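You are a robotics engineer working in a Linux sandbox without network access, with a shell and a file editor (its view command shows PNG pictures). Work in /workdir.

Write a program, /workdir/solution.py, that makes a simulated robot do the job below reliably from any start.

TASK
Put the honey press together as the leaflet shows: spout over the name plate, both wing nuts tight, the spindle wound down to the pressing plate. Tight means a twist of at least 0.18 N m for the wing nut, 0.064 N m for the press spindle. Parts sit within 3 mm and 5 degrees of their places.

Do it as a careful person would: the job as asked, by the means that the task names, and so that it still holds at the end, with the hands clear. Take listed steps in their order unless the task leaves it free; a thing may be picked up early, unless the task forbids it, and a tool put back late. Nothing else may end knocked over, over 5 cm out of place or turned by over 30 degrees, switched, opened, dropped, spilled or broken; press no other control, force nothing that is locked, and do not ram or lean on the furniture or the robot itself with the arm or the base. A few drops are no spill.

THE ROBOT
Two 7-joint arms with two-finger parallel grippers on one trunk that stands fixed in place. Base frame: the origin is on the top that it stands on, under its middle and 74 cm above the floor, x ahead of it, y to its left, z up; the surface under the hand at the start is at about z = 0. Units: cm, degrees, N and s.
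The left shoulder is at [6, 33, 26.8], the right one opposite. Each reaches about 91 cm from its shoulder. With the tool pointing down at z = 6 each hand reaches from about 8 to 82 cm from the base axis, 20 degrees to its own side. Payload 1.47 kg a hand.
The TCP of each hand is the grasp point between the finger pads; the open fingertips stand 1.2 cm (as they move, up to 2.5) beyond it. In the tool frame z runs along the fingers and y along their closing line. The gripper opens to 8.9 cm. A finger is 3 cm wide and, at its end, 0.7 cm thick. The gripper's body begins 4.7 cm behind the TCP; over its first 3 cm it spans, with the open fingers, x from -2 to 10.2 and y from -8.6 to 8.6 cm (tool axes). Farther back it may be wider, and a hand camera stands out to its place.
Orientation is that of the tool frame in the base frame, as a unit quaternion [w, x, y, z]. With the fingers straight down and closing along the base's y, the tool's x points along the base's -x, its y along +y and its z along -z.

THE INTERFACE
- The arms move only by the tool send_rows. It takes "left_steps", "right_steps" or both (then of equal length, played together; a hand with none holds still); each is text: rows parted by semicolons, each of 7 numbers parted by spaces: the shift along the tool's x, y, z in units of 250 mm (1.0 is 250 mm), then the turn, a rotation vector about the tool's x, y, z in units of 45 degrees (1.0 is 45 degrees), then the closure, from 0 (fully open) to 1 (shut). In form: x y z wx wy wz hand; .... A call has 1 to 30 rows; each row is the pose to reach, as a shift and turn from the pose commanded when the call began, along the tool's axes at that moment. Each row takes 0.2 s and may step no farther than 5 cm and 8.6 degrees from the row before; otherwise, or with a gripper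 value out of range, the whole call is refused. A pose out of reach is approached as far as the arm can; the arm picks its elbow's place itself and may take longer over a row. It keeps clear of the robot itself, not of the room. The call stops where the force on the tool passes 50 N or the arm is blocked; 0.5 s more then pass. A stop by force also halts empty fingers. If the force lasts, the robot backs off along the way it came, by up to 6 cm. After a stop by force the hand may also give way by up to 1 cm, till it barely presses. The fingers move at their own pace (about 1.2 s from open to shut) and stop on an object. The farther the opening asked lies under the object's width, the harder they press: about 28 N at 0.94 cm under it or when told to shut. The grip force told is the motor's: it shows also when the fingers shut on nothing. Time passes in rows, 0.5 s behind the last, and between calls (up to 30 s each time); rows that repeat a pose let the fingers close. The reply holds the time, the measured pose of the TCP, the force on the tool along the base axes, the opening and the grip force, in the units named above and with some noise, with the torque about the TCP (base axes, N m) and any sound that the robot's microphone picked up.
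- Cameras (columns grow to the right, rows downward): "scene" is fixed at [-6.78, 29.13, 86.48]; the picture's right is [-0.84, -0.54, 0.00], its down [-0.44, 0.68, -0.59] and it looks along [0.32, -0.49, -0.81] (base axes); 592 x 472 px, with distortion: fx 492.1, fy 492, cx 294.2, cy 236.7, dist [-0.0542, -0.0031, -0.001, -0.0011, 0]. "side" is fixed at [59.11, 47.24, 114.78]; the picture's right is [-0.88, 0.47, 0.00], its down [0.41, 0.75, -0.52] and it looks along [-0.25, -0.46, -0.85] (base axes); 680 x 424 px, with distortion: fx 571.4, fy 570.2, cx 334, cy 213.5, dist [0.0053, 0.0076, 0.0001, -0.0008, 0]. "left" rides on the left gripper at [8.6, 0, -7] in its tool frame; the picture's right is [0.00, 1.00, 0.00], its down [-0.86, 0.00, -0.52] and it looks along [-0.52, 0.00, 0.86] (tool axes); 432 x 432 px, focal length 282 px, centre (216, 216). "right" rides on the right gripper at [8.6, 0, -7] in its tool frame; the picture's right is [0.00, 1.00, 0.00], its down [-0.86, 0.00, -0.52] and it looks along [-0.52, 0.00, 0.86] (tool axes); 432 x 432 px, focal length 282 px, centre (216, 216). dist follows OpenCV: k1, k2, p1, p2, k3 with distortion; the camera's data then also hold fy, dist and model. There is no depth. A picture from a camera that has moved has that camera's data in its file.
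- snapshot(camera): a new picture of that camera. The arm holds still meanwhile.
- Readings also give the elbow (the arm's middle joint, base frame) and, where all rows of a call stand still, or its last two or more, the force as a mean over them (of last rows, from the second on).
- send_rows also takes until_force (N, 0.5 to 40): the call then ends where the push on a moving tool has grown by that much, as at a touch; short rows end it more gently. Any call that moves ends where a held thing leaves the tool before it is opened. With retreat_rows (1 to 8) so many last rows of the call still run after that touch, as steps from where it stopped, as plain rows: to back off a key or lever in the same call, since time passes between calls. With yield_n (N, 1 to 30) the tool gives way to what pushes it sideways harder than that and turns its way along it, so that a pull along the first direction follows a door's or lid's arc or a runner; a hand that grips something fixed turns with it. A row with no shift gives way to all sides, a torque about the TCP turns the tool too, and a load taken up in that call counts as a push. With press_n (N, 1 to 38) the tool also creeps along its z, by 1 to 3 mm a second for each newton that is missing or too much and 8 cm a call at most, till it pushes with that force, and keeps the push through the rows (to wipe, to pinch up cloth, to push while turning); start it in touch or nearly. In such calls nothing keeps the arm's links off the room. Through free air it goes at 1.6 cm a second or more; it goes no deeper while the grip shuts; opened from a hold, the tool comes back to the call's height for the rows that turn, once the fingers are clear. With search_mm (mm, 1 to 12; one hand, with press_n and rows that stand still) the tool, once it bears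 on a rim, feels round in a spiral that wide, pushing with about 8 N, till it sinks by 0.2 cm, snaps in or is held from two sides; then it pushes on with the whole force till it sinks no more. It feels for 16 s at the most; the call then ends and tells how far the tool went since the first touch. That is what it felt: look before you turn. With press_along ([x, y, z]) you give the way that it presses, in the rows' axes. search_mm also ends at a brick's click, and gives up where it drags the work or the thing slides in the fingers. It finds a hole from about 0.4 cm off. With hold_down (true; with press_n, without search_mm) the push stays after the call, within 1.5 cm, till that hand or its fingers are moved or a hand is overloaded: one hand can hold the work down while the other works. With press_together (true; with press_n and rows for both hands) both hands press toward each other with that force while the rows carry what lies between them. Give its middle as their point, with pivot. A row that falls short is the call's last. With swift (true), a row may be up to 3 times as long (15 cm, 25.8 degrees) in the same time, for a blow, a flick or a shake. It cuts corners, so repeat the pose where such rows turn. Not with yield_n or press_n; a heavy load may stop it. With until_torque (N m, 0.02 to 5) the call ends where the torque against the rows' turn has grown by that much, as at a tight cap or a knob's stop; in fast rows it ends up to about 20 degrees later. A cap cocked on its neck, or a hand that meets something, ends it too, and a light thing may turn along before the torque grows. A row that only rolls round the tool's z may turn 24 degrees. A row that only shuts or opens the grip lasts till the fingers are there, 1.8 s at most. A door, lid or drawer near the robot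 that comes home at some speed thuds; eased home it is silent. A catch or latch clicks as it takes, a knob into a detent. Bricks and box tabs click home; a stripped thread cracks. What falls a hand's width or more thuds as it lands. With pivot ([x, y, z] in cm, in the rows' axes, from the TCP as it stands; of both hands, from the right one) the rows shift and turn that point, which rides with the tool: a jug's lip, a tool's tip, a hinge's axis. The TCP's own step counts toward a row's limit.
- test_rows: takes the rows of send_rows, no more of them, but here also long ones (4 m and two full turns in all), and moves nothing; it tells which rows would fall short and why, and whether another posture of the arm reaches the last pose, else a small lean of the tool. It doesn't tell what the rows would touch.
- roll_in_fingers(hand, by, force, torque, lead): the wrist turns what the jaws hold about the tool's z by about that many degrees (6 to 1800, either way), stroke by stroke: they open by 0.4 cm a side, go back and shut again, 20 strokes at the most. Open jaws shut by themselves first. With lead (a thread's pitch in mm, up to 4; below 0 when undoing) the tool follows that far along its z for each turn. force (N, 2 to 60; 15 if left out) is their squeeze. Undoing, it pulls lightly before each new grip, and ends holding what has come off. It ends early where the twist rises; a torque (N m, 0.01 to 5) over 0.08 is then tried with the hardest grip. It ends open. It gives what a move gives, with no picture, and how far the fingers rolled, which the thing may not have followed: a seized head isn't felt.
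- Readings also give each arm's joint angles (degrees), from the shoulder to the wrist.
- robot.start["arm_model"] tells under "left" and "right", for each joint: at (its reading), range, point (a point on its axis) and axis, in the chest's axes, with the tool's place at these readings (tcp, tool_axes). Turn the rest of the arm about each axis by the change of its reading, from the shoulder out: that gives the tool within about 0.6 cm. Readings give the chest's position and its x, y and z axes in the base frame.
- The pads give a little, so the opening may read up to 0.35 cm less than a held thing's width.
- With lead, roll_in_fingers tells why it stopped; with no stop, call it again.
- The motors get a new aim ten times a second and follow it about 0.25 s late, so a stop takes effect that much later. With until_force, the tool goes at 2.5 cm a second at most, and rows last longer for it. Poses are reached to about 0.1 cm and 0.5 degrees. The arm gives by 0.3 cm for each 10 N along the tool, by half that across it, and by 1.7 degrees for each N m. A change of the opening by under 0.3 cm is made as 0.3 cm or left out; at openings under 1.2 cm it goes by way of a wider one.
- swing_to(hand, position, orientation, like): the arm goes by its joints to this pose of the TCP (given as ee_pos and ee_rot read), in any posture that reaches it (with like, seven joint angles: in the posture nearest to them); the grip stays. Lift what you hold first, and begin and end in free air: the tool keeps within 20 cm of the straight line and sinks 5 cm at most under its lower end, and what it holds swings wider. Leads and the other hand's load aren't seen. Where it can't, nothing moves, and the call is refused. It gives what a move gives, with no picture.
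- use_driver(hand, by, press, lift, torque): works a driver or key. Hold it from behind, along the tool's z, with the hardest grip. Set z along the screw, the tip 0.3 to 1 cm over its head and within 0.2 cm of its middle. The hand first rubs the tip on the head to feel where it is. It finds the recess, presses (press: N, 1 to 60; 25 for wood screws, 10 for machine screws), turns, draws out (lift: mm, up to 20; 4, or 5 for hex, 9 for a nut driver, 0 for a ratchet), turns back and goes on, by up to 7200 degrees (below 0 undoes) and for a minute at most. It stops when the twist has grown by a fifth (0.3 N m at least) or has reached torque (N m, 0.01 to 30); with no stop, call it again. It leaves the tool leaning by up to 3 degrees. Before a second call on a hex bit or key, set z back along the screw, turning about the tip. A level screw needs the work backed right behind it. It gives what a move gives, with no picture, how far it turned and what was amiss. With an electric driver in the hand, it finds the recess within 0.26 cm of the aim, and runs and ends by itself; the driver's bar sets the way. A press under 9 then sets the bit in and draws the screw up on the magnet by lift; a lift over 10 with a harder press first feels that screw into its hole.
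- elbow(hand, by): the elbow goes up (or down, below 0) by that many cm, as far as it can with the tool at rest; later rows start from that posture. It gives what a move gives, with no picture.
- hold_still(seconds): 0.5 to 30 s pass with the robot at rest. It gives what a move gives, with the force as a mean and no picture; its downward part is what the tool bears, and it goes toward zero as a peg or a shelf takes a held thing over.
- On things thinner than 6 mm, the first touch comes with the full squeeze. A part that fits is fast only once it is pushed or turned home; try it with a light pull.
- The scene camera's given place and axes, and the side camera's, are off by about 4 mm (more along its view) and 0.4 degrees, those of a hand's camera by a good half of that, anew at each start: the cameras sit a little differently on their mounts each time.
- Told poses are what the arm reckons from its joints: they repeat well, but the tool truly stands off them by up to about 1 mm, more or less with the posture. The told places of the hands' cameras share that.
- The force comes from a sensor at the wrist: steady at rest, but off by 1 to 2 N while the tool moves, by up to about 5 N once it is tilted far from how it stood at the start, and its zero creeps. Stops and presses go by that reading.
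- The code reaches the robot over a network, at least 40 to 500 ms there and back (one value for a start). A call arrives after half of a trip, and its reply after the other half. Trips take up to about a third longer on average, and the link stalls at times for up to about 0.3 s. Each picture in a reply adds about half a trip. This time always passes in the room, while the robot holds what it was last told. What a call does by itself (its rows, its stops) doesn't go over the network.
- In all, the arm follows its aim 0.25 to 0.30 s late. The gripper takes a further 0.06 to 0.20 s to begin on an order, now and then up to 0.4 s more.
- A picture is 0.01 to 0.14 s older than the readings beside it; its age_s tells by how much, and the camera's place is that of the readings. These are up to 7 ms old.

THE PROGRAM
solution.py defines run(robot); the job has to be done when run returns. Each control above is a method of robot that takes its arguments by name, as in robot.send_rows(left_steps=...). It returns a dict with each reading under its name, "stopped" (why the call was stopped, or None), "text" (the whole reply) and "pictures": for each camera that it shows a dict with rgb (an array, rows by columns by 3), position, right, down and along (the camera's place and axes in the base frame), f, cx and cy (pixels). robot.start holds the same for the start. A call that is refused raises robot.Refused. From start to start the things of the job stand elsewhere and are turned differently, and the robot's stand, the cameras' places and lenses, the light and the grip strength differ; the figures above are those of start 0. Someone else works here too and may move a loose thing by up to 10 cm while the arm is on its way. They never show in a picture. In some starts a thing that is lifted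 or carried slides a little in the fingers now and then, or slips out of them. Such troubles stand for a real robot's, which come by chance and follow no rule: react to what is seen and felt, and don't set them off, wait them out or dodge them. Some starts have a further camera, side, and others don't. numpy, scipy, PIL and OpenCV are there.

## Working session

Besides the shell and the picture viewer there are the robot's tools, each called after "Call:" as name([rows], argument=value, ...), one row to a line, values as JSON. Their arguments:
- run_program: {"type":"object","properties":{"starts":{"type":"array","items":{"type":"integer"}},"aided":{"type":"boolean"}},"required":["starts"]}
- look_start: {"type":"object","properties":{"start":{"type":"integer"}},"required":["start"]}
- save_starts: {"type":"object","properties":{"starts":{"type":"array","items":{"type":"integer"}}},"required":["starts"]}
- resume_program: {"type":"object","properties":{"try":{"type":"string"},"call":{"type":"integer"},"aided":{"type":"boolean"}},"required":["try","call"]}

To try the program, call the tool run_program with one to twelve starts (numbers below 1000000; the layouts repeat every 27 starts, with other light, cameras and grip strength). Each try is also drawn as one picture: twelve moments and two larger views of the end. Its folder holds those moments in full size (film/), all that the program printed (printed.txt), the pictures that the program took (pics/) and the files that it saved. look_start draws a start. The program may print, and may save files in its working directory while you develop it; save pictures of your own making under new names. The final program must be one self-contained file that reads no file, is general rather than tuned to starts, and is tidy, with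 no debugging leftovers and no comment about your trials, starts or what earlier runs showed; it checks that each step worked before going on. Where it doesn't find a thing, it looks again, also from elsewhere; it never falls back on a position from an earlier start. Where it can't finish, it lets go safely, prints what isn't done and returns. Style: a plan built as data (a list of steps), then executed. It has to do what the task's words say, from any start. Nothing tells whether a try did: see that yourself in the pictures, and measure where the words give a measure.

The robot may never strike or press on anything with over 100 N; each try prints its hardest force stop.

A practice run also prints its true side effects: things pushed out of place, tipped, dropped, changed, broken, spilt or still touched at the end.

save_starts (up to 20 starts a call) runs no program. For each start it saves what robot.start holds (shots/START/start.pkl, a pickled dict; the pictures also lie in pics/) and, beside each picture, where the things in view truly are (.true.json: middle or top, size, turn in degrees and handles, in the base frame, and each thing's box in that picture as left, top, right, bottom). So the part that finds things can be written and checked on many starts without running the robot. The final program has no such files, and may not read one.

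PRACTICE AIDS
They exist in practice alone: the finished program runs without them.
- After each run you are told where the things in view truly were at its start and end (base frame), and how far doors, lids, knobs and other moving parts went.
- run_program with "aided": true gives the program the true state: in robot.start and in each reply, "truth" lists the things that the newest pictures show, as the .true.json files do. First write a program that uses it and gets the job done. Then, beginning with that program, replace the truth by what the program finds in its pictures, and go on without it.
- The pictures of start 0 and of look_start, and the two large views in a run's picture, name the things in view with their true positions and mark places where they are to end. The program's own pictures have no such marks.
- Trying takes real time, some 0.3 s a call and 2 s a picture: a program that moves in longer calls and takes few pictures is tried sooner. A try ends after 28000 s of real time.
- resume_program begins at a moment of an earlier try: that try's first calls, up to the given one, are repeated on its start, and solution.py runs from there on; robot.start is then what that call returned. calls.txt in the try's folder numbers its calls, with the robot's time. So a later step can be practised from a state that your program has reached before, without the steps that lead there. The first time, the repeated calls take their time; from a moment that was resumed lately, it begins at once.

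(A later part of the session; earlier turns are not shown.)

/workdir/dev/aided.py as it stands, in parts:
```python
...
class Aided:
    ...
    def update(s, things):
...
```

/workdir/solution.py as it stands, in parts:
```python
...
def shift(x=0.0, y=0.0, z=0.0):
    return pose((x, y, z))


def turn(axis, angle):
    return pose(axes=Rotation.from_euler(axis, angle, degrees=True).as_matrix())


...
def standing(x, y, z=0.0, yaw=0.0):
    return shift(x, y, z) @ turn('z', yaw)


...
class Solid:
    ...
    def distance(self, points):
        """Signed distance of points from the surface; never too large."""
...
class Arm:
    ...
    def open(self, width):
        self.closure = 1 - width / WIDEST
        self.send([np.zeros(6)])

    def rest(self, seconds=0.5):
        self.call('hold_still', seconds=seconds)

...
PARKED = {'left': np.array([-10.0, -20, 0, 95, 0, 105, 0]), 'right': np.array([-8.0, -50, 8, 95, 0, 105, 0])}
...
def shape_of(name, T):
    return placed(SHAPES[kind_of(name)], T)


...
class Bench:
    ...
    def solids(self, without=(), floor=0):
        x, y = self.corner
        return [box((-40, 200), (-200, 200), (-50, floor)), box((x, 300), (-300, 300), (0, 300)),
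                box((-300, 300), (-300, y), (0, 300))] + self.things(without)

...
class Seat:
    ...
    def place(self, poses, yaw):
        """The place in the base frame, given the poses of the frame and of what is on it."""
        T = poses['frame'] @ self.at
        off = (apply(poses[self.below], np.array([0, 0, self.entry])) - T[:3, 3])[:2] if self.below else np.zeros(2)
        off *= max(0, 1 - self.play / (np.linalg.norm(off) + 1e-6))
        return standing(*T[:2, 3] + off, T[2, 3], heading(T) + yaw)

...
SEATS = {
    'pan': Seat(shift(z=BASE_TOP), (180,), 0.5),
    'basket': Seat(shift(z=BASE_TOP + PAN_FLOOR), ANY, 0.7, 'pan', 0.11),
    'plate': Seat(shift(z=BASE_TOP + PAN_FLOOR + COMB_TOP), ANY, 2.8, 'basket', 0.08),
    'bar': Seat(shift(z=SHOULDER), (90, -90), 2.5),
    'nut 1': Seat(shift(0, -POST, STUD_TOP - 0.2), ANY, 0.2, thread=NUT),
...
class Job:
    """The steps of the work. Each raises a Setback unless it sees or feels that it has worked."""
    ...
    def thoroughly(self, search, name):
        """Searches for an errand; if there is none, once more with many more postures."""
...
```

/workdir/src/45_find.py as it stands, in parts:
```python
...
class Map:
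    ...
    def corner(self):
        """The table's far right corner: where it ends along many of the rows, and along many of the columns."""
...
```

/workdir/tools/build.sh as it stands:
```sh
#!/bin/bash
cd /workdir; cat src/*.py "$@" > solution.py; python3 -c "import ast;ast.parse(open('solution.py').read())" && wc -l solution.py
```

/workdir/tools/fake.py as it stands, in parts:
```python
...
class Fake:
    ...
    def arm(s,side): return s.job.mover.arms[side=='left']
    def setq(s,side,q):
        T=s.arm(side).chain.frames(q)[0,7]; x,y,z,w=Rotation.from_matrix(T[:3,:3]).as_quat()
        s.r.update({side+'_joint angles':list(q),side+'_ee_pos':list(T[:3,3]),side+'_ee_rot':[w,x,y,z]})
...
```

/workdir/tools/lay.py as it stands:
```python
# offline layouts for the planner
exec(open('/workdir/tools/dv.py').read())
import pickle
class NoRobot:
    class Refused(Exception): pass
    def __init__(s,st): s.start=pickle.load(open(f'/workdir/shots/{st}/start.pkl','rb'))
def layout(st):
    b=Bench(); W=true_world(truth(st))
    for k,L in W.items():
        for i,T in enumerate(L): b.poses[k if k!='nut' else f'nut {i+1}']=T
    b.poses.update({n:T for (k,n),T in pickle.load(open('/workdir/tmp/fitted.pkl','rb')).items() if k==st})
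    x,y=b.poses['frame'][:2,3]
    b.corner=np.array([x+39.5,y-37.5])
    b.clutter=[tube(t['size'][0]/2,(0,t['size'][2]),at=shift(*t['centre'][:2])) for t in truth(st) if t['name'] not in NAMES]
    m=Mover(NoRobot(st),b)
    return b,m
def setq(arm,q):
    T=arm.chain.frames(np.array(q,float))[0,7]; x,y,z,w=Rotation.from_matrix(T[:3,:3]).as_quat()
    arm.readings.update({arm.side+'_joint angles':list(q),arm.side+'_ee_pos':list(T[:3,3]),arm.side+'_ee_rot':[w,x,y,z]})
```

```bash
cd /workdir && cat tools/fake.py | cut -c1-240; cat tools/state.py | cut -c1-240
```

```text
# kinematic dry run of the whole job on a layout (no vision, no contact)
exec(open('/workdir/tools/lay.py').read())
import time
class Fake:
    class Refused(Exception): pass
    def __init__(s,st):
        s.start=pickle.load(open(f'/workdir/shots/{st}/start.pkl','rb')); s.r={k:v for k,v in s.start.items() if k.startswith(('left_','right_'))}; s.n=0; s.job=None; s.worst=9; s.swings=0
    def arm(s,side): return s.job.mover.arms[side=='left']
    def setq(s,side,q):
        T=s.arm(side).chain.frames(q)[0,7]; x,y,z,w=Rotation.from_matrix(T[:3,:3]).as_quat()
        s.r.update({side+'_joint angles':list(q),side+'_ee_pos':list(T[:3,3]),side+'_ee_rot':[w,x,y,z]})
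    def reply(s): s.n+=1; return dict(s.r,stopped=None)
    def watch(s,side,q):
        a=s.arm(side); B=a.chain.body(q,s.r[side+'_gripper_width']); B=B[len(a.chain.spheres[0]):]
        g=room_gap(B[None,:,:3],B[:,3],s.true.solids()[1:3]+shape_of('leaflet',s.true.poses['leaflet'])+s.true.clutter)[0]
        if g<s.worst and s.n>6: s.worst=g; s.where=s.step+side[0]+str(s.n)
    def send_rows(s,**kw):
        side='left' if 'left_steps' in kw else 'right'; a=s.arm(side); q=a.joints[None]; T0=a.tool; prev=T0
        for row in kw[side+'_steps'].split(';'):
            v=np.array(row.split(),float); T=T0@nudge(np.r_[v[:3]*25,v[3:6]*45]); d,an=apart(prev,T); prev=T
            assert d<=5 and (an<=8.6 or (an<=24 and not v[:5].any())),(d,an)
            q,miss=a.chain.track(q,T[None],3); q=np.clip(q,*a.chain.limits); s.watch(side,q[0])
        s.setq(side,q[0]); w=WIDEST*(1-v[6]); s.r[side+'_gripper_width']=w if w>0.01 else s.width
        return s.reply()
    def swing_to(s,hand,like,**kw):
        for q in np.linspace(s.arm(hand).joints,like,12): s.watch(hand,q)
        s.setq(hand,np.array(like)); s.swings+=1; return s.reply()
    def hold_still(s,**kw): return s.reply()
class V:
    def __init__(s,arm): s.arm=arm
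    def inside(s,*a): return True
    def project(s,*a): return None
Arm.picture=lambda s: V(s)
Scout.refit=lambda s,name,*a,**k: s.poses[name]
Scout.in_hand=lambda s,*a,**k: None
Scout.see_press=lambda s,*a,**k: dict(s.poses)
Scout.inspect=lambda s,name: s.close_views(name,NEAR[kind_of(name)])[1]
Job.review=lambda s: s.scout.close_views('plate',32)
def insert(s,arm,place,search):
    arm.move(place@inverse(arm.load))
    if SEATS[arm.held].thread: arm.orbit((arm.tool@arm.load)[:3,3],FIRST_TURN,0,5)
    return True
Job.insert=insert
def screw_down(s,name):
    arm,last=s.reach_round(name); T=s.poses[name]; arm.orbit(T[:3,3],wrap(heading(T)-last-90)+90,0); arm.roll(-180); T[2,3]=SEATS[name].thread.end; s.mover.rise(arm)
Job.screw_down=screw_down
_clasp=Job.clasp
def clasp(s,arm,name,grip):
    arm.robot.width=grip.width; arm.robot.out.append('%s%s%d'%(name[0]+name[-1],arm.side[0].upper(),180-lean(arm.tool))+('(w%.1f)'%grip.width if (name in SMALL and grip.width<3.9 and grip.width!=1.8 or name=='basket' and grip.width<1) else 
Job.clasp=clasp
def set_down(s,arm,goal):
    arm.move(goal@inverse(arm.load)); n=arm.held; T0=s.poses[n]; s.let_go(arm); T=s.poses[n]; arm.robot.out.append('>%.0f/%.0fcm/up%.0f'%(lean(T),apart(T0,T)[0],s.lift))
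    if lean(T)<35: s.poses[n]=standing(*T[:2,3],0,heading(T))
    elif n[:3]=='nut' and abs(T[2,0])<.1: s.poses[n]=T@turn('z',18.5)
Job.set_down=set_down
_re=Job.run_errand
def run_errand(s,name,e):
    s.lift=e.stages[0][2,3]-s.poses[name][2,3] if e.stages else 0; s.mover.arms[0].robot.out.append('c%.0f+%.0f'%(e.cost,e.sequel)); _re(s,name,e)
Job.run_errand=run_errand
def dry(st,verbose=False):
    r=Fake(st); job=r.job=Job(r); r.true,_=layout(st); r.out=[]; t0=time.time(); r.step='prepare'
    for a in job.mover.arms: r.setq(a.side,a.joints); a.rest()
    try:
        for a in job.mover.arms: a.move(shift(z=max(0,38-a.tool[2,3]))@a.tool)
        arm=job.mover.arms[0]; n=0
        for x,y,az in STATIONS:
            with contextlib.suppress(NoRoom):
                job.mover.look(arm,(x,max(y,job.bench.corner[1]+15),0),{52:0,46:1},{24:0,12:.7},around(az)); n+=1
                job.bench.corner=r.true.corner.copy()
        job.poses['frame']=F=r.true.poses['frame']
        for az in (-90,0,90,180):
            with contextlib.suppress(NoRoom): job.mover.look(arm,apply(F,np.array([0,0,4])),{30:0,35:1},{0:0,10:1},around(az)); n+=10
        r.out+=['views%d'%n]*(n<46); job.poses.update({k:v.copy() for k,v in r.true.poses.items()}); job.bench.clutter=r.true.clutter; job.scout.calibrated=set(job.mover.arms)
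        for step in PLAN[1:]:
            r.step=step.title; t1=time.time(); r.out+=['|']*(step.parts==('pan',))
            getattr(job,step.action.__name__)(*step.parts)
            if verbose: print(step.title,'%.1fs'%(time.time()-t1),r.n,arm.joints)
    except Setback as e: r.out.append('FAIL %s: %s'%(r.step,e))
    print(st,'%.0fs calls %d swings %d gap %.1f(%s)'%(time.time()-t0,r.n,r.swings,r.worst,r.where[-12:]),' '.join(r.out),flush=True)
    return job
if __name__=='__main__':
    for st in map(int,sys.argv[1:]): dry(st,'QUIET' not in os.environ)
def why(job,name,grips):
    T=job.poses[name]; high=lifted(T,bulk(kind_of(name)),job.bench.travel_height()); print(name,T[:3,3],'lean %.0f roll %.0f axis %.0f'%(lean(T),np.degrees(np.arcsin(T[2,0])),heading(T@turn('y',-90))))
    for g in grips:
        op=(g.opening,g.width); tools=sampled([[high@g.at,T@g.at]],1)[0]; out=[]
        for arm in job.mover.arms:
            room=job.mover.room(arm,op,[name]); gap=room.hand_gap(tools)
            if arm.side=='right':
                S={'table':room.solids[:1],'wall':room.solids[1:3],'clutter':job.bench.clutter,**{n:shape_of(n,P) for n,P in job.poses.items() if n!=name}}
                d={(n,w):room_gap(carried(tools,sp),sp[:,3],s).min() for n,s in S.items() for w,sp in (('body',room.body),('fing',room.fingers))}
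                out.append('tilt %.0f w%.1f gap %.2f '%(180-lean(T@g.at),g.width,gap.min())+' '.join('%s/%s %.2f'%(*k,v) for k,v in d.items() if v<(.7 if k[1]=='body' else .08)))
            if gap.min()>=0:
                q,miss=arm.chain.track(arm.chain.random_postures(200),np.tile(T@g.at,(200,1,1)),30,1e-2); q=wrap(q); c=arm.chain.clearance(q,room); k=np.argmax(c-100*miss)
                out.append('%s ik %.1f n%d plan %d'%(arm.side[0],c[k]-100*miss[k],np.sum((c>0)&(miss<.1)),len(job.mover.plan(arm,[Route([high@g.at,T@g.at])],op,[name]))))
        print('  ',' | '.join(out))
# rebuilds a Job from a snapshot of a run, on the kinematic fake robot
import sys; _argv=sys.argv; sys.argv=sys.argv[:1]
exec(open('/workdir/tools/fake.py').read().replace("if __name__=='__main__':","if False:"))
sys.argv=_argv
def state(run,n):
    f=[f for f in sorted(glob.glob(f'/workdir/runs/{run}/s*.pkl')) if int(os.path.basename(f)[1:5])<=n][-1]
    d=pickle.load(open(f,'rb')); e=d['extra']; st=int(run.split('start')[1])%27
    r=Fake(st); r.r.update({k:v for k,v in d['reply'].items() if k.startswith(('left_','right_'))}); r.start.update(r.r); job=r.job=Job(r); r.true,_=layout(st); r.step=''; r.out=[]; r.width=d['reply'][d['cam']+'_gripper_width']
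    job.poses.update(e['poses']); job.bench.corner=e['corner']; job.scout.mounted=set(e['mounted']); job.bench.clutter=[tube(r_,(0,h),at=shift(*c)) for c,r_,h in e['tubes']] if 'tubes' in e else r.true.clutter; job.scout.calibrated=set(job.
    arm=job.mover.arms[d['cam']=='left']; arm.held,arm.load=e['held'],e['load']
    if arm.held: arm.grip=Grip(**e['grip']) if e.get('grip') else Grip(inverse(arm.load),arm.opening,arm.opening+1.5)
    return job,arm
```

```bash
cd /workdir && sed -i 's/    def project(s,\*a): return None/    def sees(s,*a): return np.ones(1)/' tools/fake.py && cat > tmp/z1.py <<'E'
import sys; _argv=sys.argv; sys.argv=sys.argv[:1]
exec(open('/workdir/tools/fake.py').read().replace("if __name__=='__main__':","if False:"))
def setup(st):
    r=Fake(st); job=r.job=Job(r); r.true,_=layout(st); r.out=[]; r.step=''
    for a in job.mover.arms: r.setq(a.side,PARKED[a.side]); a.rest(); a.aim=a.tool
    job.bench.corner=r.true.corner.copy(); job.poses.update({k:v.copy() for k,v in r.true.poses.items()}); job.bench.clutter=r.true.clutter; job.scout.calibrated=set(job.mover.arms)
    for part in ('pan','basket','plate','bar','nut 1'): job.poses[part]=SEATS[part].place(job.poses,SEATS[part].yaws[0])
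    return job
def nut_at(x,y,yaw,roll): return standing(x,y,0,yaw)@shift(0,1.1,0.89)@turn('x',90)@turn('z',roll)
if __name__=='__main__':
  rng=np.random.default_rng(int(_argv[1])); jobs={st:setup(st) for st in (10,12,3,7)}
  while True:
    st=rng.choice(list(jobs)); job=jobs[st]; F=job.poses['frame'][:2,3]
    x,y=rng.uniform(10,52),rng.uniform(job.bench.corner[1]+3,F[1]+25); yaw=rng.uniform(0,360); roll=rng.choice([0,18.5,-18.5]); T=nut_at(x,y,yaw,roll)
    P=np.concatenate([s.corners for s in shape_of('nut',T)]); S=job.bench.solids(['nut 2'])[1:]+job.scout.robot
    if min(s.distance(P).min() for s in S)<0.3 or (abs(x-F[0])<7 and abs(y-F[1])<10): continue
    job.poses['nut 2']=T; t=time.time(); e=job.thoroughly(job.next_errand,'nut 2')
    print(st,'%.1f %.1f %.0f %.1f'%(x,y,yaw,roll),('%s %.1f %.1f %s'%(e.arm.side,e.cost,e.sequel,'rough' if e.grip.rough else 'fine')) if e else 'none 99 99 -','%.0fs'%(time.time()-t),flush=True)
E
tools/build.sh; cp solution.py bak/final3.py; export OMP_NUM_THREADS=1; (nohup timeout 2400 python3 tmp/z1.py 1 > tmp/z1.txt 2>&1 &); sleep 45; cat tmp/z1.txt
```

```text
2185 solution.py
12 49.9 -41.4 342 18.5 right 18.3 12.0 rough 20s
10 27.8 -10.8 147 0.0 right 5.2 5.0 fine 4s
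3 11.2 -0.2 194 18.5 right 7.2 10.5 rough 4s
```

Call:
run_program(starts=[273,280,288,289,292,293,294,296,309,307,310,278])

```text
start 273: the program ran to its end; ended at 2081 s after 1141 calls; force stops 0; side effects: none; picture: runs/036_start273/film.png
truly, at the start (base frame, cm): drip pan middle [15.7, 8.6, 1.5], turned 112.0 degrees; comb basket middle [15.4, -20.8, 4.0], turned -151.0 degrees; pressing plate middle [46.6, -38.2, 2.4], turned 160.0 degrees; cross bar middle [46.0, 7.2, 1.2], turned -82.0 degrees; wing nut middle [37.9, -28.9, 0.9], turned 147.0 degrees; wing nut middle [35.1, -40.8, 0.9], turned 107.0 degrees; press spindle middle [44.8, -12.8, 5.4], turned 89.0 degrees; honey press leaflet middle [61.9, -10.5, 13.3], turned -90.0 degrees; spindle rest middle [44.8, -12.8, 2.0], turned -91.0 degrees; honey press frame middle [33.0, -10.5, 8.0], turned -90.0 degrees
truly, at the end (base frame, cm): drip pan middle [31.5, -10.5, 3.3], turned -91.0 degrees; comb basket middle [33.0, -10.5, 6.2], turned 119.0 degrees; pressing plate middle [33.0, -10.5, 9.8], turned -125.0 degrees; cross bar middle [33.1, -10.4, 14.7], turned -90.0 degrees; wing nut middle [33.0, -18.3, 16.1], turned 92.0 degrees; wing nut middle [33.0, -2.7, 16.1], turned -117.0 degrees; press spindle middle [33.1, -10.4, 16.9], turned 119.0 degrees; honey press frame middle [33.0, -10.5, 8.0], turned -90.0 degrees; spindle rest middle [44.8, -12.9, 2.0], turned -91.0 degrees; honey press leaflet middle [61.9, -10.5, 13.3], turned -90.0 degrees; feed lid middle [41.5, 39.0, 5.0], turned 90.0 degrees
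lay the pressing plate in the basket: the right arm was stopped in row 6 (right hand): the held thing left the tool
put the cross bar on the posts: the right arm was stopped in row 7 (right hand): the held thing left the tool
The honey press is assembled.

start 280: the program ran to its end; ended at 1760 s after 1051 calls; force stops 0; side effects: none; picture: runs/036_start280/film.png
truly, at the start (base frame, cm): drip pan middle [17.6, -0.5, 1.5], turned 165.0 degrees; comb basket middle [20.1, -47.6, 4.0], turned -6.0 degrees; pressing plate middle [36.5, -42.9, 2.4], turned -27.0 degrees; cross bar middle [35.8, -3.6, 1.2], turned -100.0 degrees; wing nut middle [43.0, -9.3, 0.9], turned -78.0 degrees; wing nut middle [15.9, -27.8, 0.9], turned -92.0 degrees; press spindle middle [41.1, -23.1, 5.4], turned 86.0 degrees; honey press leaflet middle [55.9, -29.2, 13.3], turned -90.0 degrees; spindle rest middle [41.1, -23.1, 2.0], turned -94.0 degrees; honey press frame middle [28.0, -25.5, 8.0], turned -90.0 degrees; feed lid middle [36.5, 24.0, 5.0], turned 90.0 degrees; cone strainer middle [22.0, 24.5, 4.0], turned -90.0 degrees
truly, at the end (base frame, cm): drip pan middle [26.6, -25.5, 3.3], turned -89.0 degrees; comb basket middle [28.1, -25.6, 6.2], turned 84.0 degrees; pressing plate middle [28.2, -25.4, 9.8], turned -58.0 degrees; cross bar middle [28.1, -25.5, 14.7], turned -90.0 degrees; wing nut middle [28.0, -33.3, 16.1], turned -140.0 degrees; wing nut middle [28.0, -17.7, 16.1], turned 156.0 degrees; press spindle middle [28.1, -25.5, 16.9], turned -150.0 degrees; honey press frame middle [28.0, -25.5, 8.0], turned -90.0 degrees; spindle rest middle [41.0, -23.1, 2.0], turned -94.0 degrees; honey press leaflet middle [55.9, -29.2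, 13.3], turned -90.0 degrees; juicer auger middle [40.5, 37.0, 4.1], turned -90.0 degrees; juicer leaflet middle [56.9, 49.5, 13.3], turned -90.0 degrees
The honey press is assembled.

start 288: the program ran to its end; ended at 1905 s after 1008 calls; force stops 0; side effects: none; picture: runs/036_start288/film.png
truly, at the start (base frame, cm): drip pan middle [18.1, 12.7, 1.5], turned 142.0 degrees; comb basket middle [35.3, -38.0, 4.0], turned -72.0 degrees; pressing plate middle [14.7, -12.7, 2.4], turned -8.0 degrees; cross bar middle [37.6, 20.1, 1.2], turned 90.0 degrees; wing nut middle [28.2, -25.5, 0.9], turned -153.0 degrees; wing nut middle [20.5, -4.1, 0.9], turned -3.0 degrees; press spindle middle [42.4, 4.3, 1.7], turned 146.0 degrees; honey press leaflet middle [61.9, -10.5, 13.3], turned -90.0 degrees; spindle rest middle [46.2, -13.5, 2.0], turned -90.0 degrees; honey press frame middle [33.0, -10.5, 8.0], turned -90.0 degrees; feed lid middle [41.5, 39.0, 5.0], turned 90.0 degrees; cone strainer middle [27.0, 39.5, 4.0], turned -90.0 degrees
truly, at the end (base frame, cm): drip pan middle [31.3, -10.5, 3.3], turned -91.0 degrees; comb basket middle [32.9, -10.5, 6.2], turned -72.0 degrees; pressing plate middle [33.0, -10.4, 9.8], turned -129.0 degrees; cross bar middle [33.0, -10.5, 14.7], turned 90.0 degrees; wing nut middle [33.0, -18.3, 16.1], turned -49.0 degrees; wing nut middle [33.0, -2.7, 16.1], turned 2.0 degrees; press spindle middle [33.0, -10.5, 16.9], turned -149.0 degrees; honey press frame middle [33.0, -10.5, 8.0], turned -90.0 degrees; spindle rest middle [46.2, -13.5, 2.0], turned -90.0 degrees; honey press leaflet middle [61.9, -10.5, 13.3], turned -90.0 degrees; feed lid middle [41.5, 39.0, 5.0], turned 90.0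 degrees
The honey press is assembled.

start 289: the program ran to its end; ended at 1653 s after 1002 calls; force stops 0; side effects: none; picture: runs/036_start289/film.png
truly, at the start (base frame, cm): drip pan middle [18.9, -2.9, 1.5], turned 7.0 degrees; comb basket middle [19.1, -46.0, 4.0], turned 133.0 degrees; pressing plate middle [33.0, -48.1, 2.4], turned -136.0 degrees; cross bar middle [47.6, -2.2, 1.2], turned -83.0 degrees; wing nut middle [45.2, -23.8, 1.9], turned 173.0 degrees; wing nut middle [20.6, -25.7, 0.9], turned -139.0 degrees; press spindle middle [44.6, -28.8, 5.4], turned 83.0 degrees; honey press frame middle [33.0, -25.5, 8.0], turned -90.0 degrees; honey press leaflet middle [61.9, -25.5, 13.3], turned -90.0 degrees; spindle rest middle [44.6, -28.8, 2.0], turned -97.0 degrees; feed lid middle [41.5, 24.0, 5.0], turned 90.0 degrees; cone strainer middle [27.0, 24.5, 4.0], turned -90.0 degrees
truly, at the end (base frame, cm): drip pan middle [31.5, -25.4, 3.3], turned -90.0 degrees; comb basket middle [33.0, -25.4, 6.2], turned -136.0 degrees; pressing plate middle [33.0, -25.5, 9.8], turned -46.0 degrees; cross bar middle [33.1, -25.5, 14.7], turned -90.0 degrees; wing nut middle [33.0, -33.3, 16.1], turned 124.0 degrees; wing nut middle [33.0, -17.7, 16.1], turned -118.0 degrees; press spindle middle [33.1, -25.5, 16.9], turned 91.0 degrees; honey press frame middle [33.0, -25.5, 8.0], turned -90.0 degrees; spindle rest middle [44.5, -28.8, 2.0], turned -97.0 degrees; honey press leaflet middle [61.9, -25.5, 13.3], turned -90.0 degrees; juicer base middle [33.0, 49.5, 7.6], turned -90.0 degrees; juicer auger middle [45.5, 37.0, 4.1], turned -90.0 degrees
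start the first wing nut: the nut is no longer where it was
The honey press is assembled.

start 292: the program ran to its end; ended at 1655 s after 1007 calls; force stops 0; side effects: none; picture: runs/036_start292/film.png
truly, at the start (base frame, cm): drip pan middle [29.5, 4.8, 1.5], turned -71.0 degrees; comb basket middle [27.1, -50.6, 4.0], turned 89.0 degrees; pressing plate middle [39.9, -52.2, 2.4], turned -11.0 degrees; cross bar middle [45.1, 0.4, 1.2], turned -93.0 degrees; wing nut middle [42.6, -42.7, 0.9], turned -87.0 degrees; wing nut middle [36.8, -39.9, 0.9], turned -165.0 degrees; press spindle middle [44.3, -27.5, 5.4], turned 85.0 degrees; spindle rest middle [44.3, -27.5, 2.0], turned -95.0 degrees; honey press leaflet middle [60.6, -30.3, 13.3], turned -90.0 degrees; honey press frame middle [33.0, -25.5, 8.0], turned -90.0 degrees; feed lid middle [41.5, 24.0, 5.0], turned 90.0 degrees; cone strainer middle [27.0, 24.5, 4.0], turned -90.0 degrees
truly, at the end (base frame, cm): drip pan middle [31.5, -25.5, 3.3], turned -90.0 degrees; comb basket middle [32.9, -25.4, 6.2], turned 30.0 degrees; pressing plate middle [33.0, -25.5, 9.8], turned 24.0 degrees; cross bar middle [32.9, -25.4, 14.7], turned -90.0 degrees; wing nut middle [33.0, -17.7, 16.1], turned -88.0 degrees; wing nut middle [33.0, -33.3, 16.1], turned -86.0 degrees; press spindle middle [32.9, -25.4, 16.9], turned 116.0 degrees; honey press frame middle [33.0, -25.5, 8.0], turned -90.0 degrees; spindle rest middle [44.3, -27.5, 2.0], turned -95.0 degrees; honey press leaflet middle [60.6, -30.3, 13.3], turned -90.0 degrees; juicer base middle [33.0, 49.5, 7.6], turned -90.0 degrees
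The honey press is assembled.

start 293: the program ran to its end; ended at 1849 s after 1110 calls; force stops 0; side effects: none; picture: runs/036_start293/film.png
truly, at the start (base frame, cm): drip pan middle [19.6, 12.2, 1.5], turned -134.0 degrees; comb basket middle [19.4, -35.6, 4.0], turned -165.0 degrees; pressing plate middle [36.7, -40.4, 2.4], turned -165.0 degrees; cross bar middle [36.5, 6.3, 1.2], turned -109.0 degrees; wing nut middle [21.8, -1.5, 0.9], turned 153.0 degrees; wing nut middle [41.8, -31.5, 0.9], turned 167.0 degrees; press spindle middle [41.0, -15.6, 5.4], turned 86.0 degrees; honey press leaflet middle [56.9, -15.5, 13.3], turned -90.0 degrees; spindle rest middle [41.0, -15.6, 2.0], turned -94.0 degrees; honey press frame middle [28.0, -15.5, 8.0], turned -90.0 degrees
truly, at the end (base frame, cm): drip pan middle [26.6, -15.6, 3.3], turned -91.0 degrees; comb basket middle [28.1, -15.6, 6.2], turned -47.0 degrees; pressing plate middle [28.2, -15.5, 9.8], turned -135.0 degrees; cross bar middle [28.1, -15.4, 14.7], turned -90.0 degrees; wing nut middle [28.0, -7.7, 16.1], turned 153.0 degrees; wing nut middle [28.0, -23.3, 16.1], turned 95.0 degrees; press spindle middle [28.1, -15.4, 16.9], turned 150.0 degrees; honey press frame middle [28.0, -15.5, 8.0], turned -90.0 degrees; spindle rest middle [41.0, -15.6, 2.0], turned -94.0 degrees; honey press leaflet middle [56.9, -15.5, 13.3], turned -90.0 degrees; feed lid middle [36.5, 34.0, 5.0], turned 90.0 degrees
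set the drip pan in the frame, spout over the name plate: the pan is no longer where it was
The honey press is assembled.

start 294: the program crashed; ended at 1526 s after 1412 calls; force stops 0; side effects: none; picture: runs/036_start294/film.png
truly, at the start (base frame, cm): drip pan middle [21.0, 10.5, 1.5], turned -35.0 degrees; comb basket middle [15.7, -22.2, 4.0], turned 81.0 degrees; pressing plate middle [40.1, -30.5, 2.4], turned -174.0 degrees; cross bar middle [44.5, 17.4, 1.2], turned -105.0 degrees; wing nut middle [33.8, 5.6, 0.9], turned 159.0 degrees; wing nut middle [48.6, -34.8, 0.9], turned -157.0 degrees; press spindle middle [45.6, -19.4, 1.9], turned -178.0 degrees; spindle rest middle [46.2, -13.5, 2.0], turned -90.0 degrees; honey press frame middle [33.0, -10.5, 8.0], turned -90.0 degrees; honey press leaflet middle [61.9, -10.5, 13.3], turned -90.0 degrees; feed lid middle [41.5, 39.0, 5.0], turned 90.0 degrees
truly, at the end (base frame, cm): drip pan middle [31.6, -10.7, 3.3], turned -88.0 degrees; comb basket middle [33.0, -10.6, 6.2], turned 138.0 degrees; pressing plate middle [33.0, -10.5, 9.8], turned -114.0 degrees; cross bar middle [33.0, -10.5, 14.7], turned -90.0 degrees; wing nut middle [33.8, 5.6, 0.9], turned 159.0 degrees; wing nut middle [48.6, -34.8, 0.9], turned -157.0 degrees; press spindle middle [45.6, -19.4, 1.9], turned -178.0 degrees; spindle rest middle [46.2, -13.5, 2.0], turned -90.0 degrees; honey press leaflet middle [61.9, -10.5, 13.3], turned -90.0 degrees; honey press frame middle [33.0, -10.5, 8.0], turned -90.0 degrees; feed lid middle [41.5, 39.0, 5.0], turned 90.0 degrees
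tion.py", line 1278, in swing
    if way and all(arm.swing(q) for q in way):
               ~~~^^^^^^^^^^^^^^^^^^^^^^^^^^^
  File "solution.py", line 1278, in <genexpr>
    if way and all(arm.swing(q) for q in way):
                   ~~~~~~~~~^^^
  File "solution.py", line 1003, in swing
    return np.abs(posture - start).max() > 6 and self.swing((start + posture) / 2) and self.swing(posture)
                                                                                       ~~~~~~~~~~^^^^^^^^^
  File "solution.py", line 1003, in swing
    return np.abs(posture - start).max() > 6 and self.swing((start + posture) / 2) and self.swing(posture)
                                                                                       ~~~~~~~~~~^^^^^^^^^
  File "solution.py", line 1003, in swing
    return np.abs(posture - start).max() > 6 and self.swing((start + posture) / 2) and self.swing(posture)
                                                                                       ~~~~~~~~~~^^^^^^^^^
  [Previous line repeated 977 more times]
  File "solution.py", line 1000, in swing
    reply = self.call('swing_to', hand=self.side, position=path[-1].tolist(),
                      orientation=[w, x, y, z], like=posture.tolist())
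  File "solution.py", line 924, in call
    reply = getattr(self.robot, control)(**arguments)
    ~~~~~~~~~^^^^^^^^^^^^^^^^^^^^^^^^^^^^^^^^^^^^^^^^^^^^^^^^^^^^^^^^^^^^^^^^^^^^^^^^^^^^^^^^^^^^
    for chunk in iterable:
                 ^^^^^^^^
    yield from _iterencode_dict(o, _current_indent_level)
    yield from chunks
    yield from chunks
    yield buf + _floatstr(value)
                ~~~~~~~~~^^^^^^^
RecursionError: maximum recursion depth exceeded

start 296: the program ran to its end; ended at 1850 s after 1036 calls; force stops 0; side effects: none; picture: runs/036_start296/film.png
truly, at the start (base frame, cm): drip pan middle [14.1, -14.6, 1.5], turned -104.0 degrees; comb basket middle [27.4, -50.7, 4.0], turned 28.0 degrees; pressing plate middle [42.4, -59.0, 2.4], turned 164.0 degrees; cross bar middle [47.2, -0.9, 1.2], turned -151.0 degrees; wing nut middle [21.6, -39.0, 0.9], turned 72.0 degrees; wing nut middle [42.2, -50.3, 0.9], turned 175.0 degrees; press spindle middle [46.0, -23.9, 5.4], turned 75.0 degrees; feed lid middle [41.5, 19.0, 5.0], turned 90.0 degrees; spindle rest middle [46.0, -23.9, 2.0], turned -105.0 degrees; cone strainer middle [27.0, 19.5, 4.0], turned -90.0 degrees; honey press frame middle [33.0, -30.5, 8.0], turned -90.0 degrees; honey press leaflet middle [61.9, -30.5, 13.3], turned -90.0 degrees; juicer auger middle [45.5, 32.0, 4.1], turned -90.0 degrees
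truly, at the end (base frame, cm): drip pan middle [31.4, -30.5, 3.3], turned -91.0 degrees; comb basket middle [33.1, -30.5, 6.2], turned -62.0 degrees; pressing plate middle [33.2, -30.5, 9.8], turned -107.0 degrees; cross bar middle [33.1, -30.5, 14.7], turned -90.0 degrees; wing nut middle [33.0, -38.3, 16.1], turned -58.0 degrees; wing nut middle [33.0, -22.7, 16.1], turned 122.0 degrees; press spindle middle [33.1, -30.5, 16.9], turned 59.0 degrees; honey press frame middle [33.0, -30.5, 8.0], turned -90.0 degrees; spindle rest middle [46.0, -23.9, 2.0], turned -105.0 degrees; honey press leaflet middle [61.9, -30.5, 13.3], turned -90.0 degrees; juicer base middle [33.0, 44.5, 7.6], turned -90.0 degrees
The honey press is assembled.

start 309: the program ran to its end; ended at 2199 s after 1104 calls; force stops 0; side effects: none; picture: runs/036_start309/film.png
truly, at the start (base frame, cm): drip pan middle [15.0, 18.3, 1.5], turned -110.0 degrees; comb basket middle [23.6, -40.9, 4.0], turned -68.0 degrees; pressing plate middle [38.0, -34.9, 2.4], turned -99.0 degrees; cross bar middle [14.3, -8.6, 1.2], turned -85.0 degrees; wing nut middle [47.1, -43.1, 0.9], turned -17.0 degrees; wing nut middle [11.3, -23.4, 0.9], turned 24.0 degrees; press spindle middle [37.7, 3.1, 1.7], turned 117.0 degrees; honey press leaflet middle [56.0, -16.9, 13.3], turned -90.0 degrees; spindle rest middle [41.2, -18.5, 2.0], turned -90.0 degrees; honey press frame middle [28.0, -15.5, 8.0], turned -90.0 degrees
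truly, at the end (base frame, cm): drip pan middle [26.5, -15.5, 3.3], turned -89.0 degrees; comb basket middle [27.9, -15.4, 6.2], turned 46.0 degrees; pressing plate middle [28.0, -15.5, 9.8], turned -8.0 degrees; cross bar middle [28.0, -15.4, 14.7], turned -90.0 degrees; wing nut middle [28.0, -23.3, 16.1], turned -60.0 degrees; wing nut middle [28.0, -7.7, 16.1], turned 67.0 degrees; press spindle middle [28.0, -15.4, 16.9], turned 0.0 degrees; honey press frame middle [28.0, -15.5, 8.0], turned -90.0 degrees; spindle rest middle [41.2, -18.5, 2.0], turned -90.0 degrees; honey press leaflet middle [56.0, -16.9, 13.3], turned -90.0 degrees; feed lid middle [36.5, 34.0, 5.0], turned 90.0 degrees
stand the basket in the pan: the right arm was stopped in row 7 (right hand): the held thing left the tool
The honey press is assembled.

start 307: the program ran to its end; ended at 1711 s after 1055 calls; force stops 0; side effects: none; picture: runs/036_start307/film.png
truly, at the start (base frame, cm): drip pan middle [17.6, -0.5, 1.5], turned 165.0 degrees; comb basket middle [20.1, -47.6, 4.0], turned -6.0 degrees; pressing plate middle [36.5, -42.9, 2.4], turned -27.0 degrees; cross bar middle [35.8, -3.6, 1.2], turned -100.0 degrees; wing nut middle [43.0, -9.3, 0.9], turned -78.0 degrees; wing nut middle [15.9, -27.8, 0.9], turned -92.0 degrees; press spindle middle [41.1, -23.1, 5.4], turned 86.0 degrees; honey press leaflet middle [55.9, -29.2, 13.3], turned -90.0 degrees; spindle rest middle [41.1, -23.1, 2.0], turned -94.0 degrees; honey press frame middle [28.0, -25.5, 8.0], turned -90.0 degrees; feed lid middle [36.5, 24.0, 5.0], turned 90.0 degrees; cone strainer middle [22.0, 24.5, 4.0], turned -90.0 degrees
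truly, at the end (base frame, cm): drip pan middle [26.5, -25.5, 3.3], turned -89.0 degrees; comb basket middle [27.9, -25.5, 6.2], turned 84.0 degrees; pressing plate middle [28.0, -25.4, 9.8], turned 3.0 degrees; cross bar middle [28.0, -25.4, 14.7], turned -90.0 degrees; wing nut middle [28.0, -33.3, 16.1], turned 152.0 degrees; wing nut middle [28.0, -17.7, 16.1], turned 130.0 degrees; press spindle middle [28.0, -25.4, 16.9], turned 90.0 degrees; honey press frame middle [28.0, -25.5, 8.0], turned -90.0 degrees; spindle rest middle [41.0, -23.2, 2.0], turned -94.0 degrees; honey press leaflet middle [55.9, -29.2, 13.3], turned -90.0 degrees; juicer auger middle [40.5, 37.0, 4.1], turned -90.0 degrees; juicer leaflet middle [56.9, 49.5, 13.3], turned -90.0 degrees
see that the second wing nut stays within reach: something is in the way of the right hand
The honey press is assembled.

start 310: the program ran to its end; ended at 1806 s after 1084 calls; force stops 0; side effects: none; picture: runs/036_start310/film.png
truly, at the start (base frame, cm): drip pan middle [21.2, 2.2, 1.5], turned -86.0 degrees; comb basket middle [15.9, -50.1, 4.0], turned 59.0 degrees; pressing plate middle [31.6, -48.2, 2.4], turned -119.0 degrees; cross bar middle [42.7, -8.3, 1.2], turned -81.0 degrees; wing nut middle [17.9, -28.1, 0.9], turned -88.0 degrees; wing nut middle [41.5, -39.8, 0.9], turned 167.0 degrees; press spindle middle [42.1, -28.1, 5.4], turned 89.0 degrees; honey press leaflet middle [56.9, -25.5, 13.3], turned -90.0 degrees; spindle rest middle [42.1, -28.1, 2.0], turned -91.0 degrees; honey press frame middle [28.0, -25.5, 8.0], turned -90.0 degrees; feed lid middle [36.5, 24.0, 5.0], turned 90.0 degrees
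truly, at the end (base frame, cm): drip pan middle [26.5, -25.5, 3.3], turned -90.0 degrees; comb basket middle [28.1, -25.5, 6.2], turned 145.0 degrees; pressing plate middle [28.1, -25.4, 9.8], turned -179.0 degrees; cross bar middle [28.1, -25.5, 14.7], turned -90.0 degrees; wing nut middle [28.0, -17.7, 16.1], turned 130.0 degrees; wing nut middle [28.0, -33.3, 16.1], turned -50.0 degrees; press spindle middle [28.1, -25.5, 16.9], turned 87.0 degrees; honey press frame middle [28.0, -25.5, 8.0], turned -90.0 degrees; spindle rest middle [42.1, -28.1, 2.0], turned -91.0 degrees; honey press leaflet middle [56.9, -25.5, 13.3], turned -90.0 degrees; juicer auger middle [40.5, 37.0, 4.1], turned -90.0 degrees; juicer leaflet middle [56.9, 49.5, 13.3], turned -90.0 degrees
The honey press is assembled.

start 278: the program ran to its end; ended at 1920 s after 981 calls; force stops 0; side effects: none; picture: runs/036_start278/film.png
truly, at the start (base frame, cm): drip pan middle [33.1, 16.3, 1.5], turned 69.0 degrees; comb basket middle [38.4, -33.2, 4.0], turned 75.0 degrees; pressing plate middle [16.6, -8.8, 2.4], turned -125.0 degrees; cross bar middle [20.1, 4.1, 1.2], turned 175.0 degrees; wing nut middle [45.6, 2.4, 0.9], turned 177.0 degrees; wing nut middle [24.5, -33.4, 0.9], turned 35.0 degrees; press spindle middle [45.0, -20.3, 2.1], turned -97.0 degrees; honey press frame middle [33.0, -10.5, 8.0], turned -90.0 degrees; spindle rest middle [45.0, -12.9, 2.0], turned -94.0 degrees; honey press leaflet middle [61.4, -10.2, 13.3], turned -91.0 degrees; feed lid middle [41.5, 39.0, 5.0], turned 90.0 degrees; cone strainer middle [27.0, 39.5, 4.0], turned -90.0 degrees
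truly, at the end (base frame, cm): drip pan middle [31.5, -10.3, 3.3], turned -91.0 degrees; comb basket middle [33.0, -10.4, 6.2], turned 15.0 degrees; pressing plate middle [33.0, -10.4, 9.8], turned 146.0 degrees; cross bar middle [33.0, -10.4, 14.7], turned 90.0 degrees; wing nut middle [33.0, -2.7, 16.1], turned 140.0 degrees; wing nut middle [33.0, -18.3, 16.1], turned -87.0 degrees; press spindle middle [33.0, -10.4, 16.9], turned 22.0 degrees; honey press frame middle [33.0, -10.5, 8.0], turned -90.0 degrees; spindle rest middle [45.0, -12.9, 2.0], turned -94.0 degrees; honey press leaflet middle [61.4, -10.2, 13.3], turned -91.0 degrees; feed lid middle [41.5, 39.0, 5.0], turned 90.0 degrees
The honey press is assembled.
```

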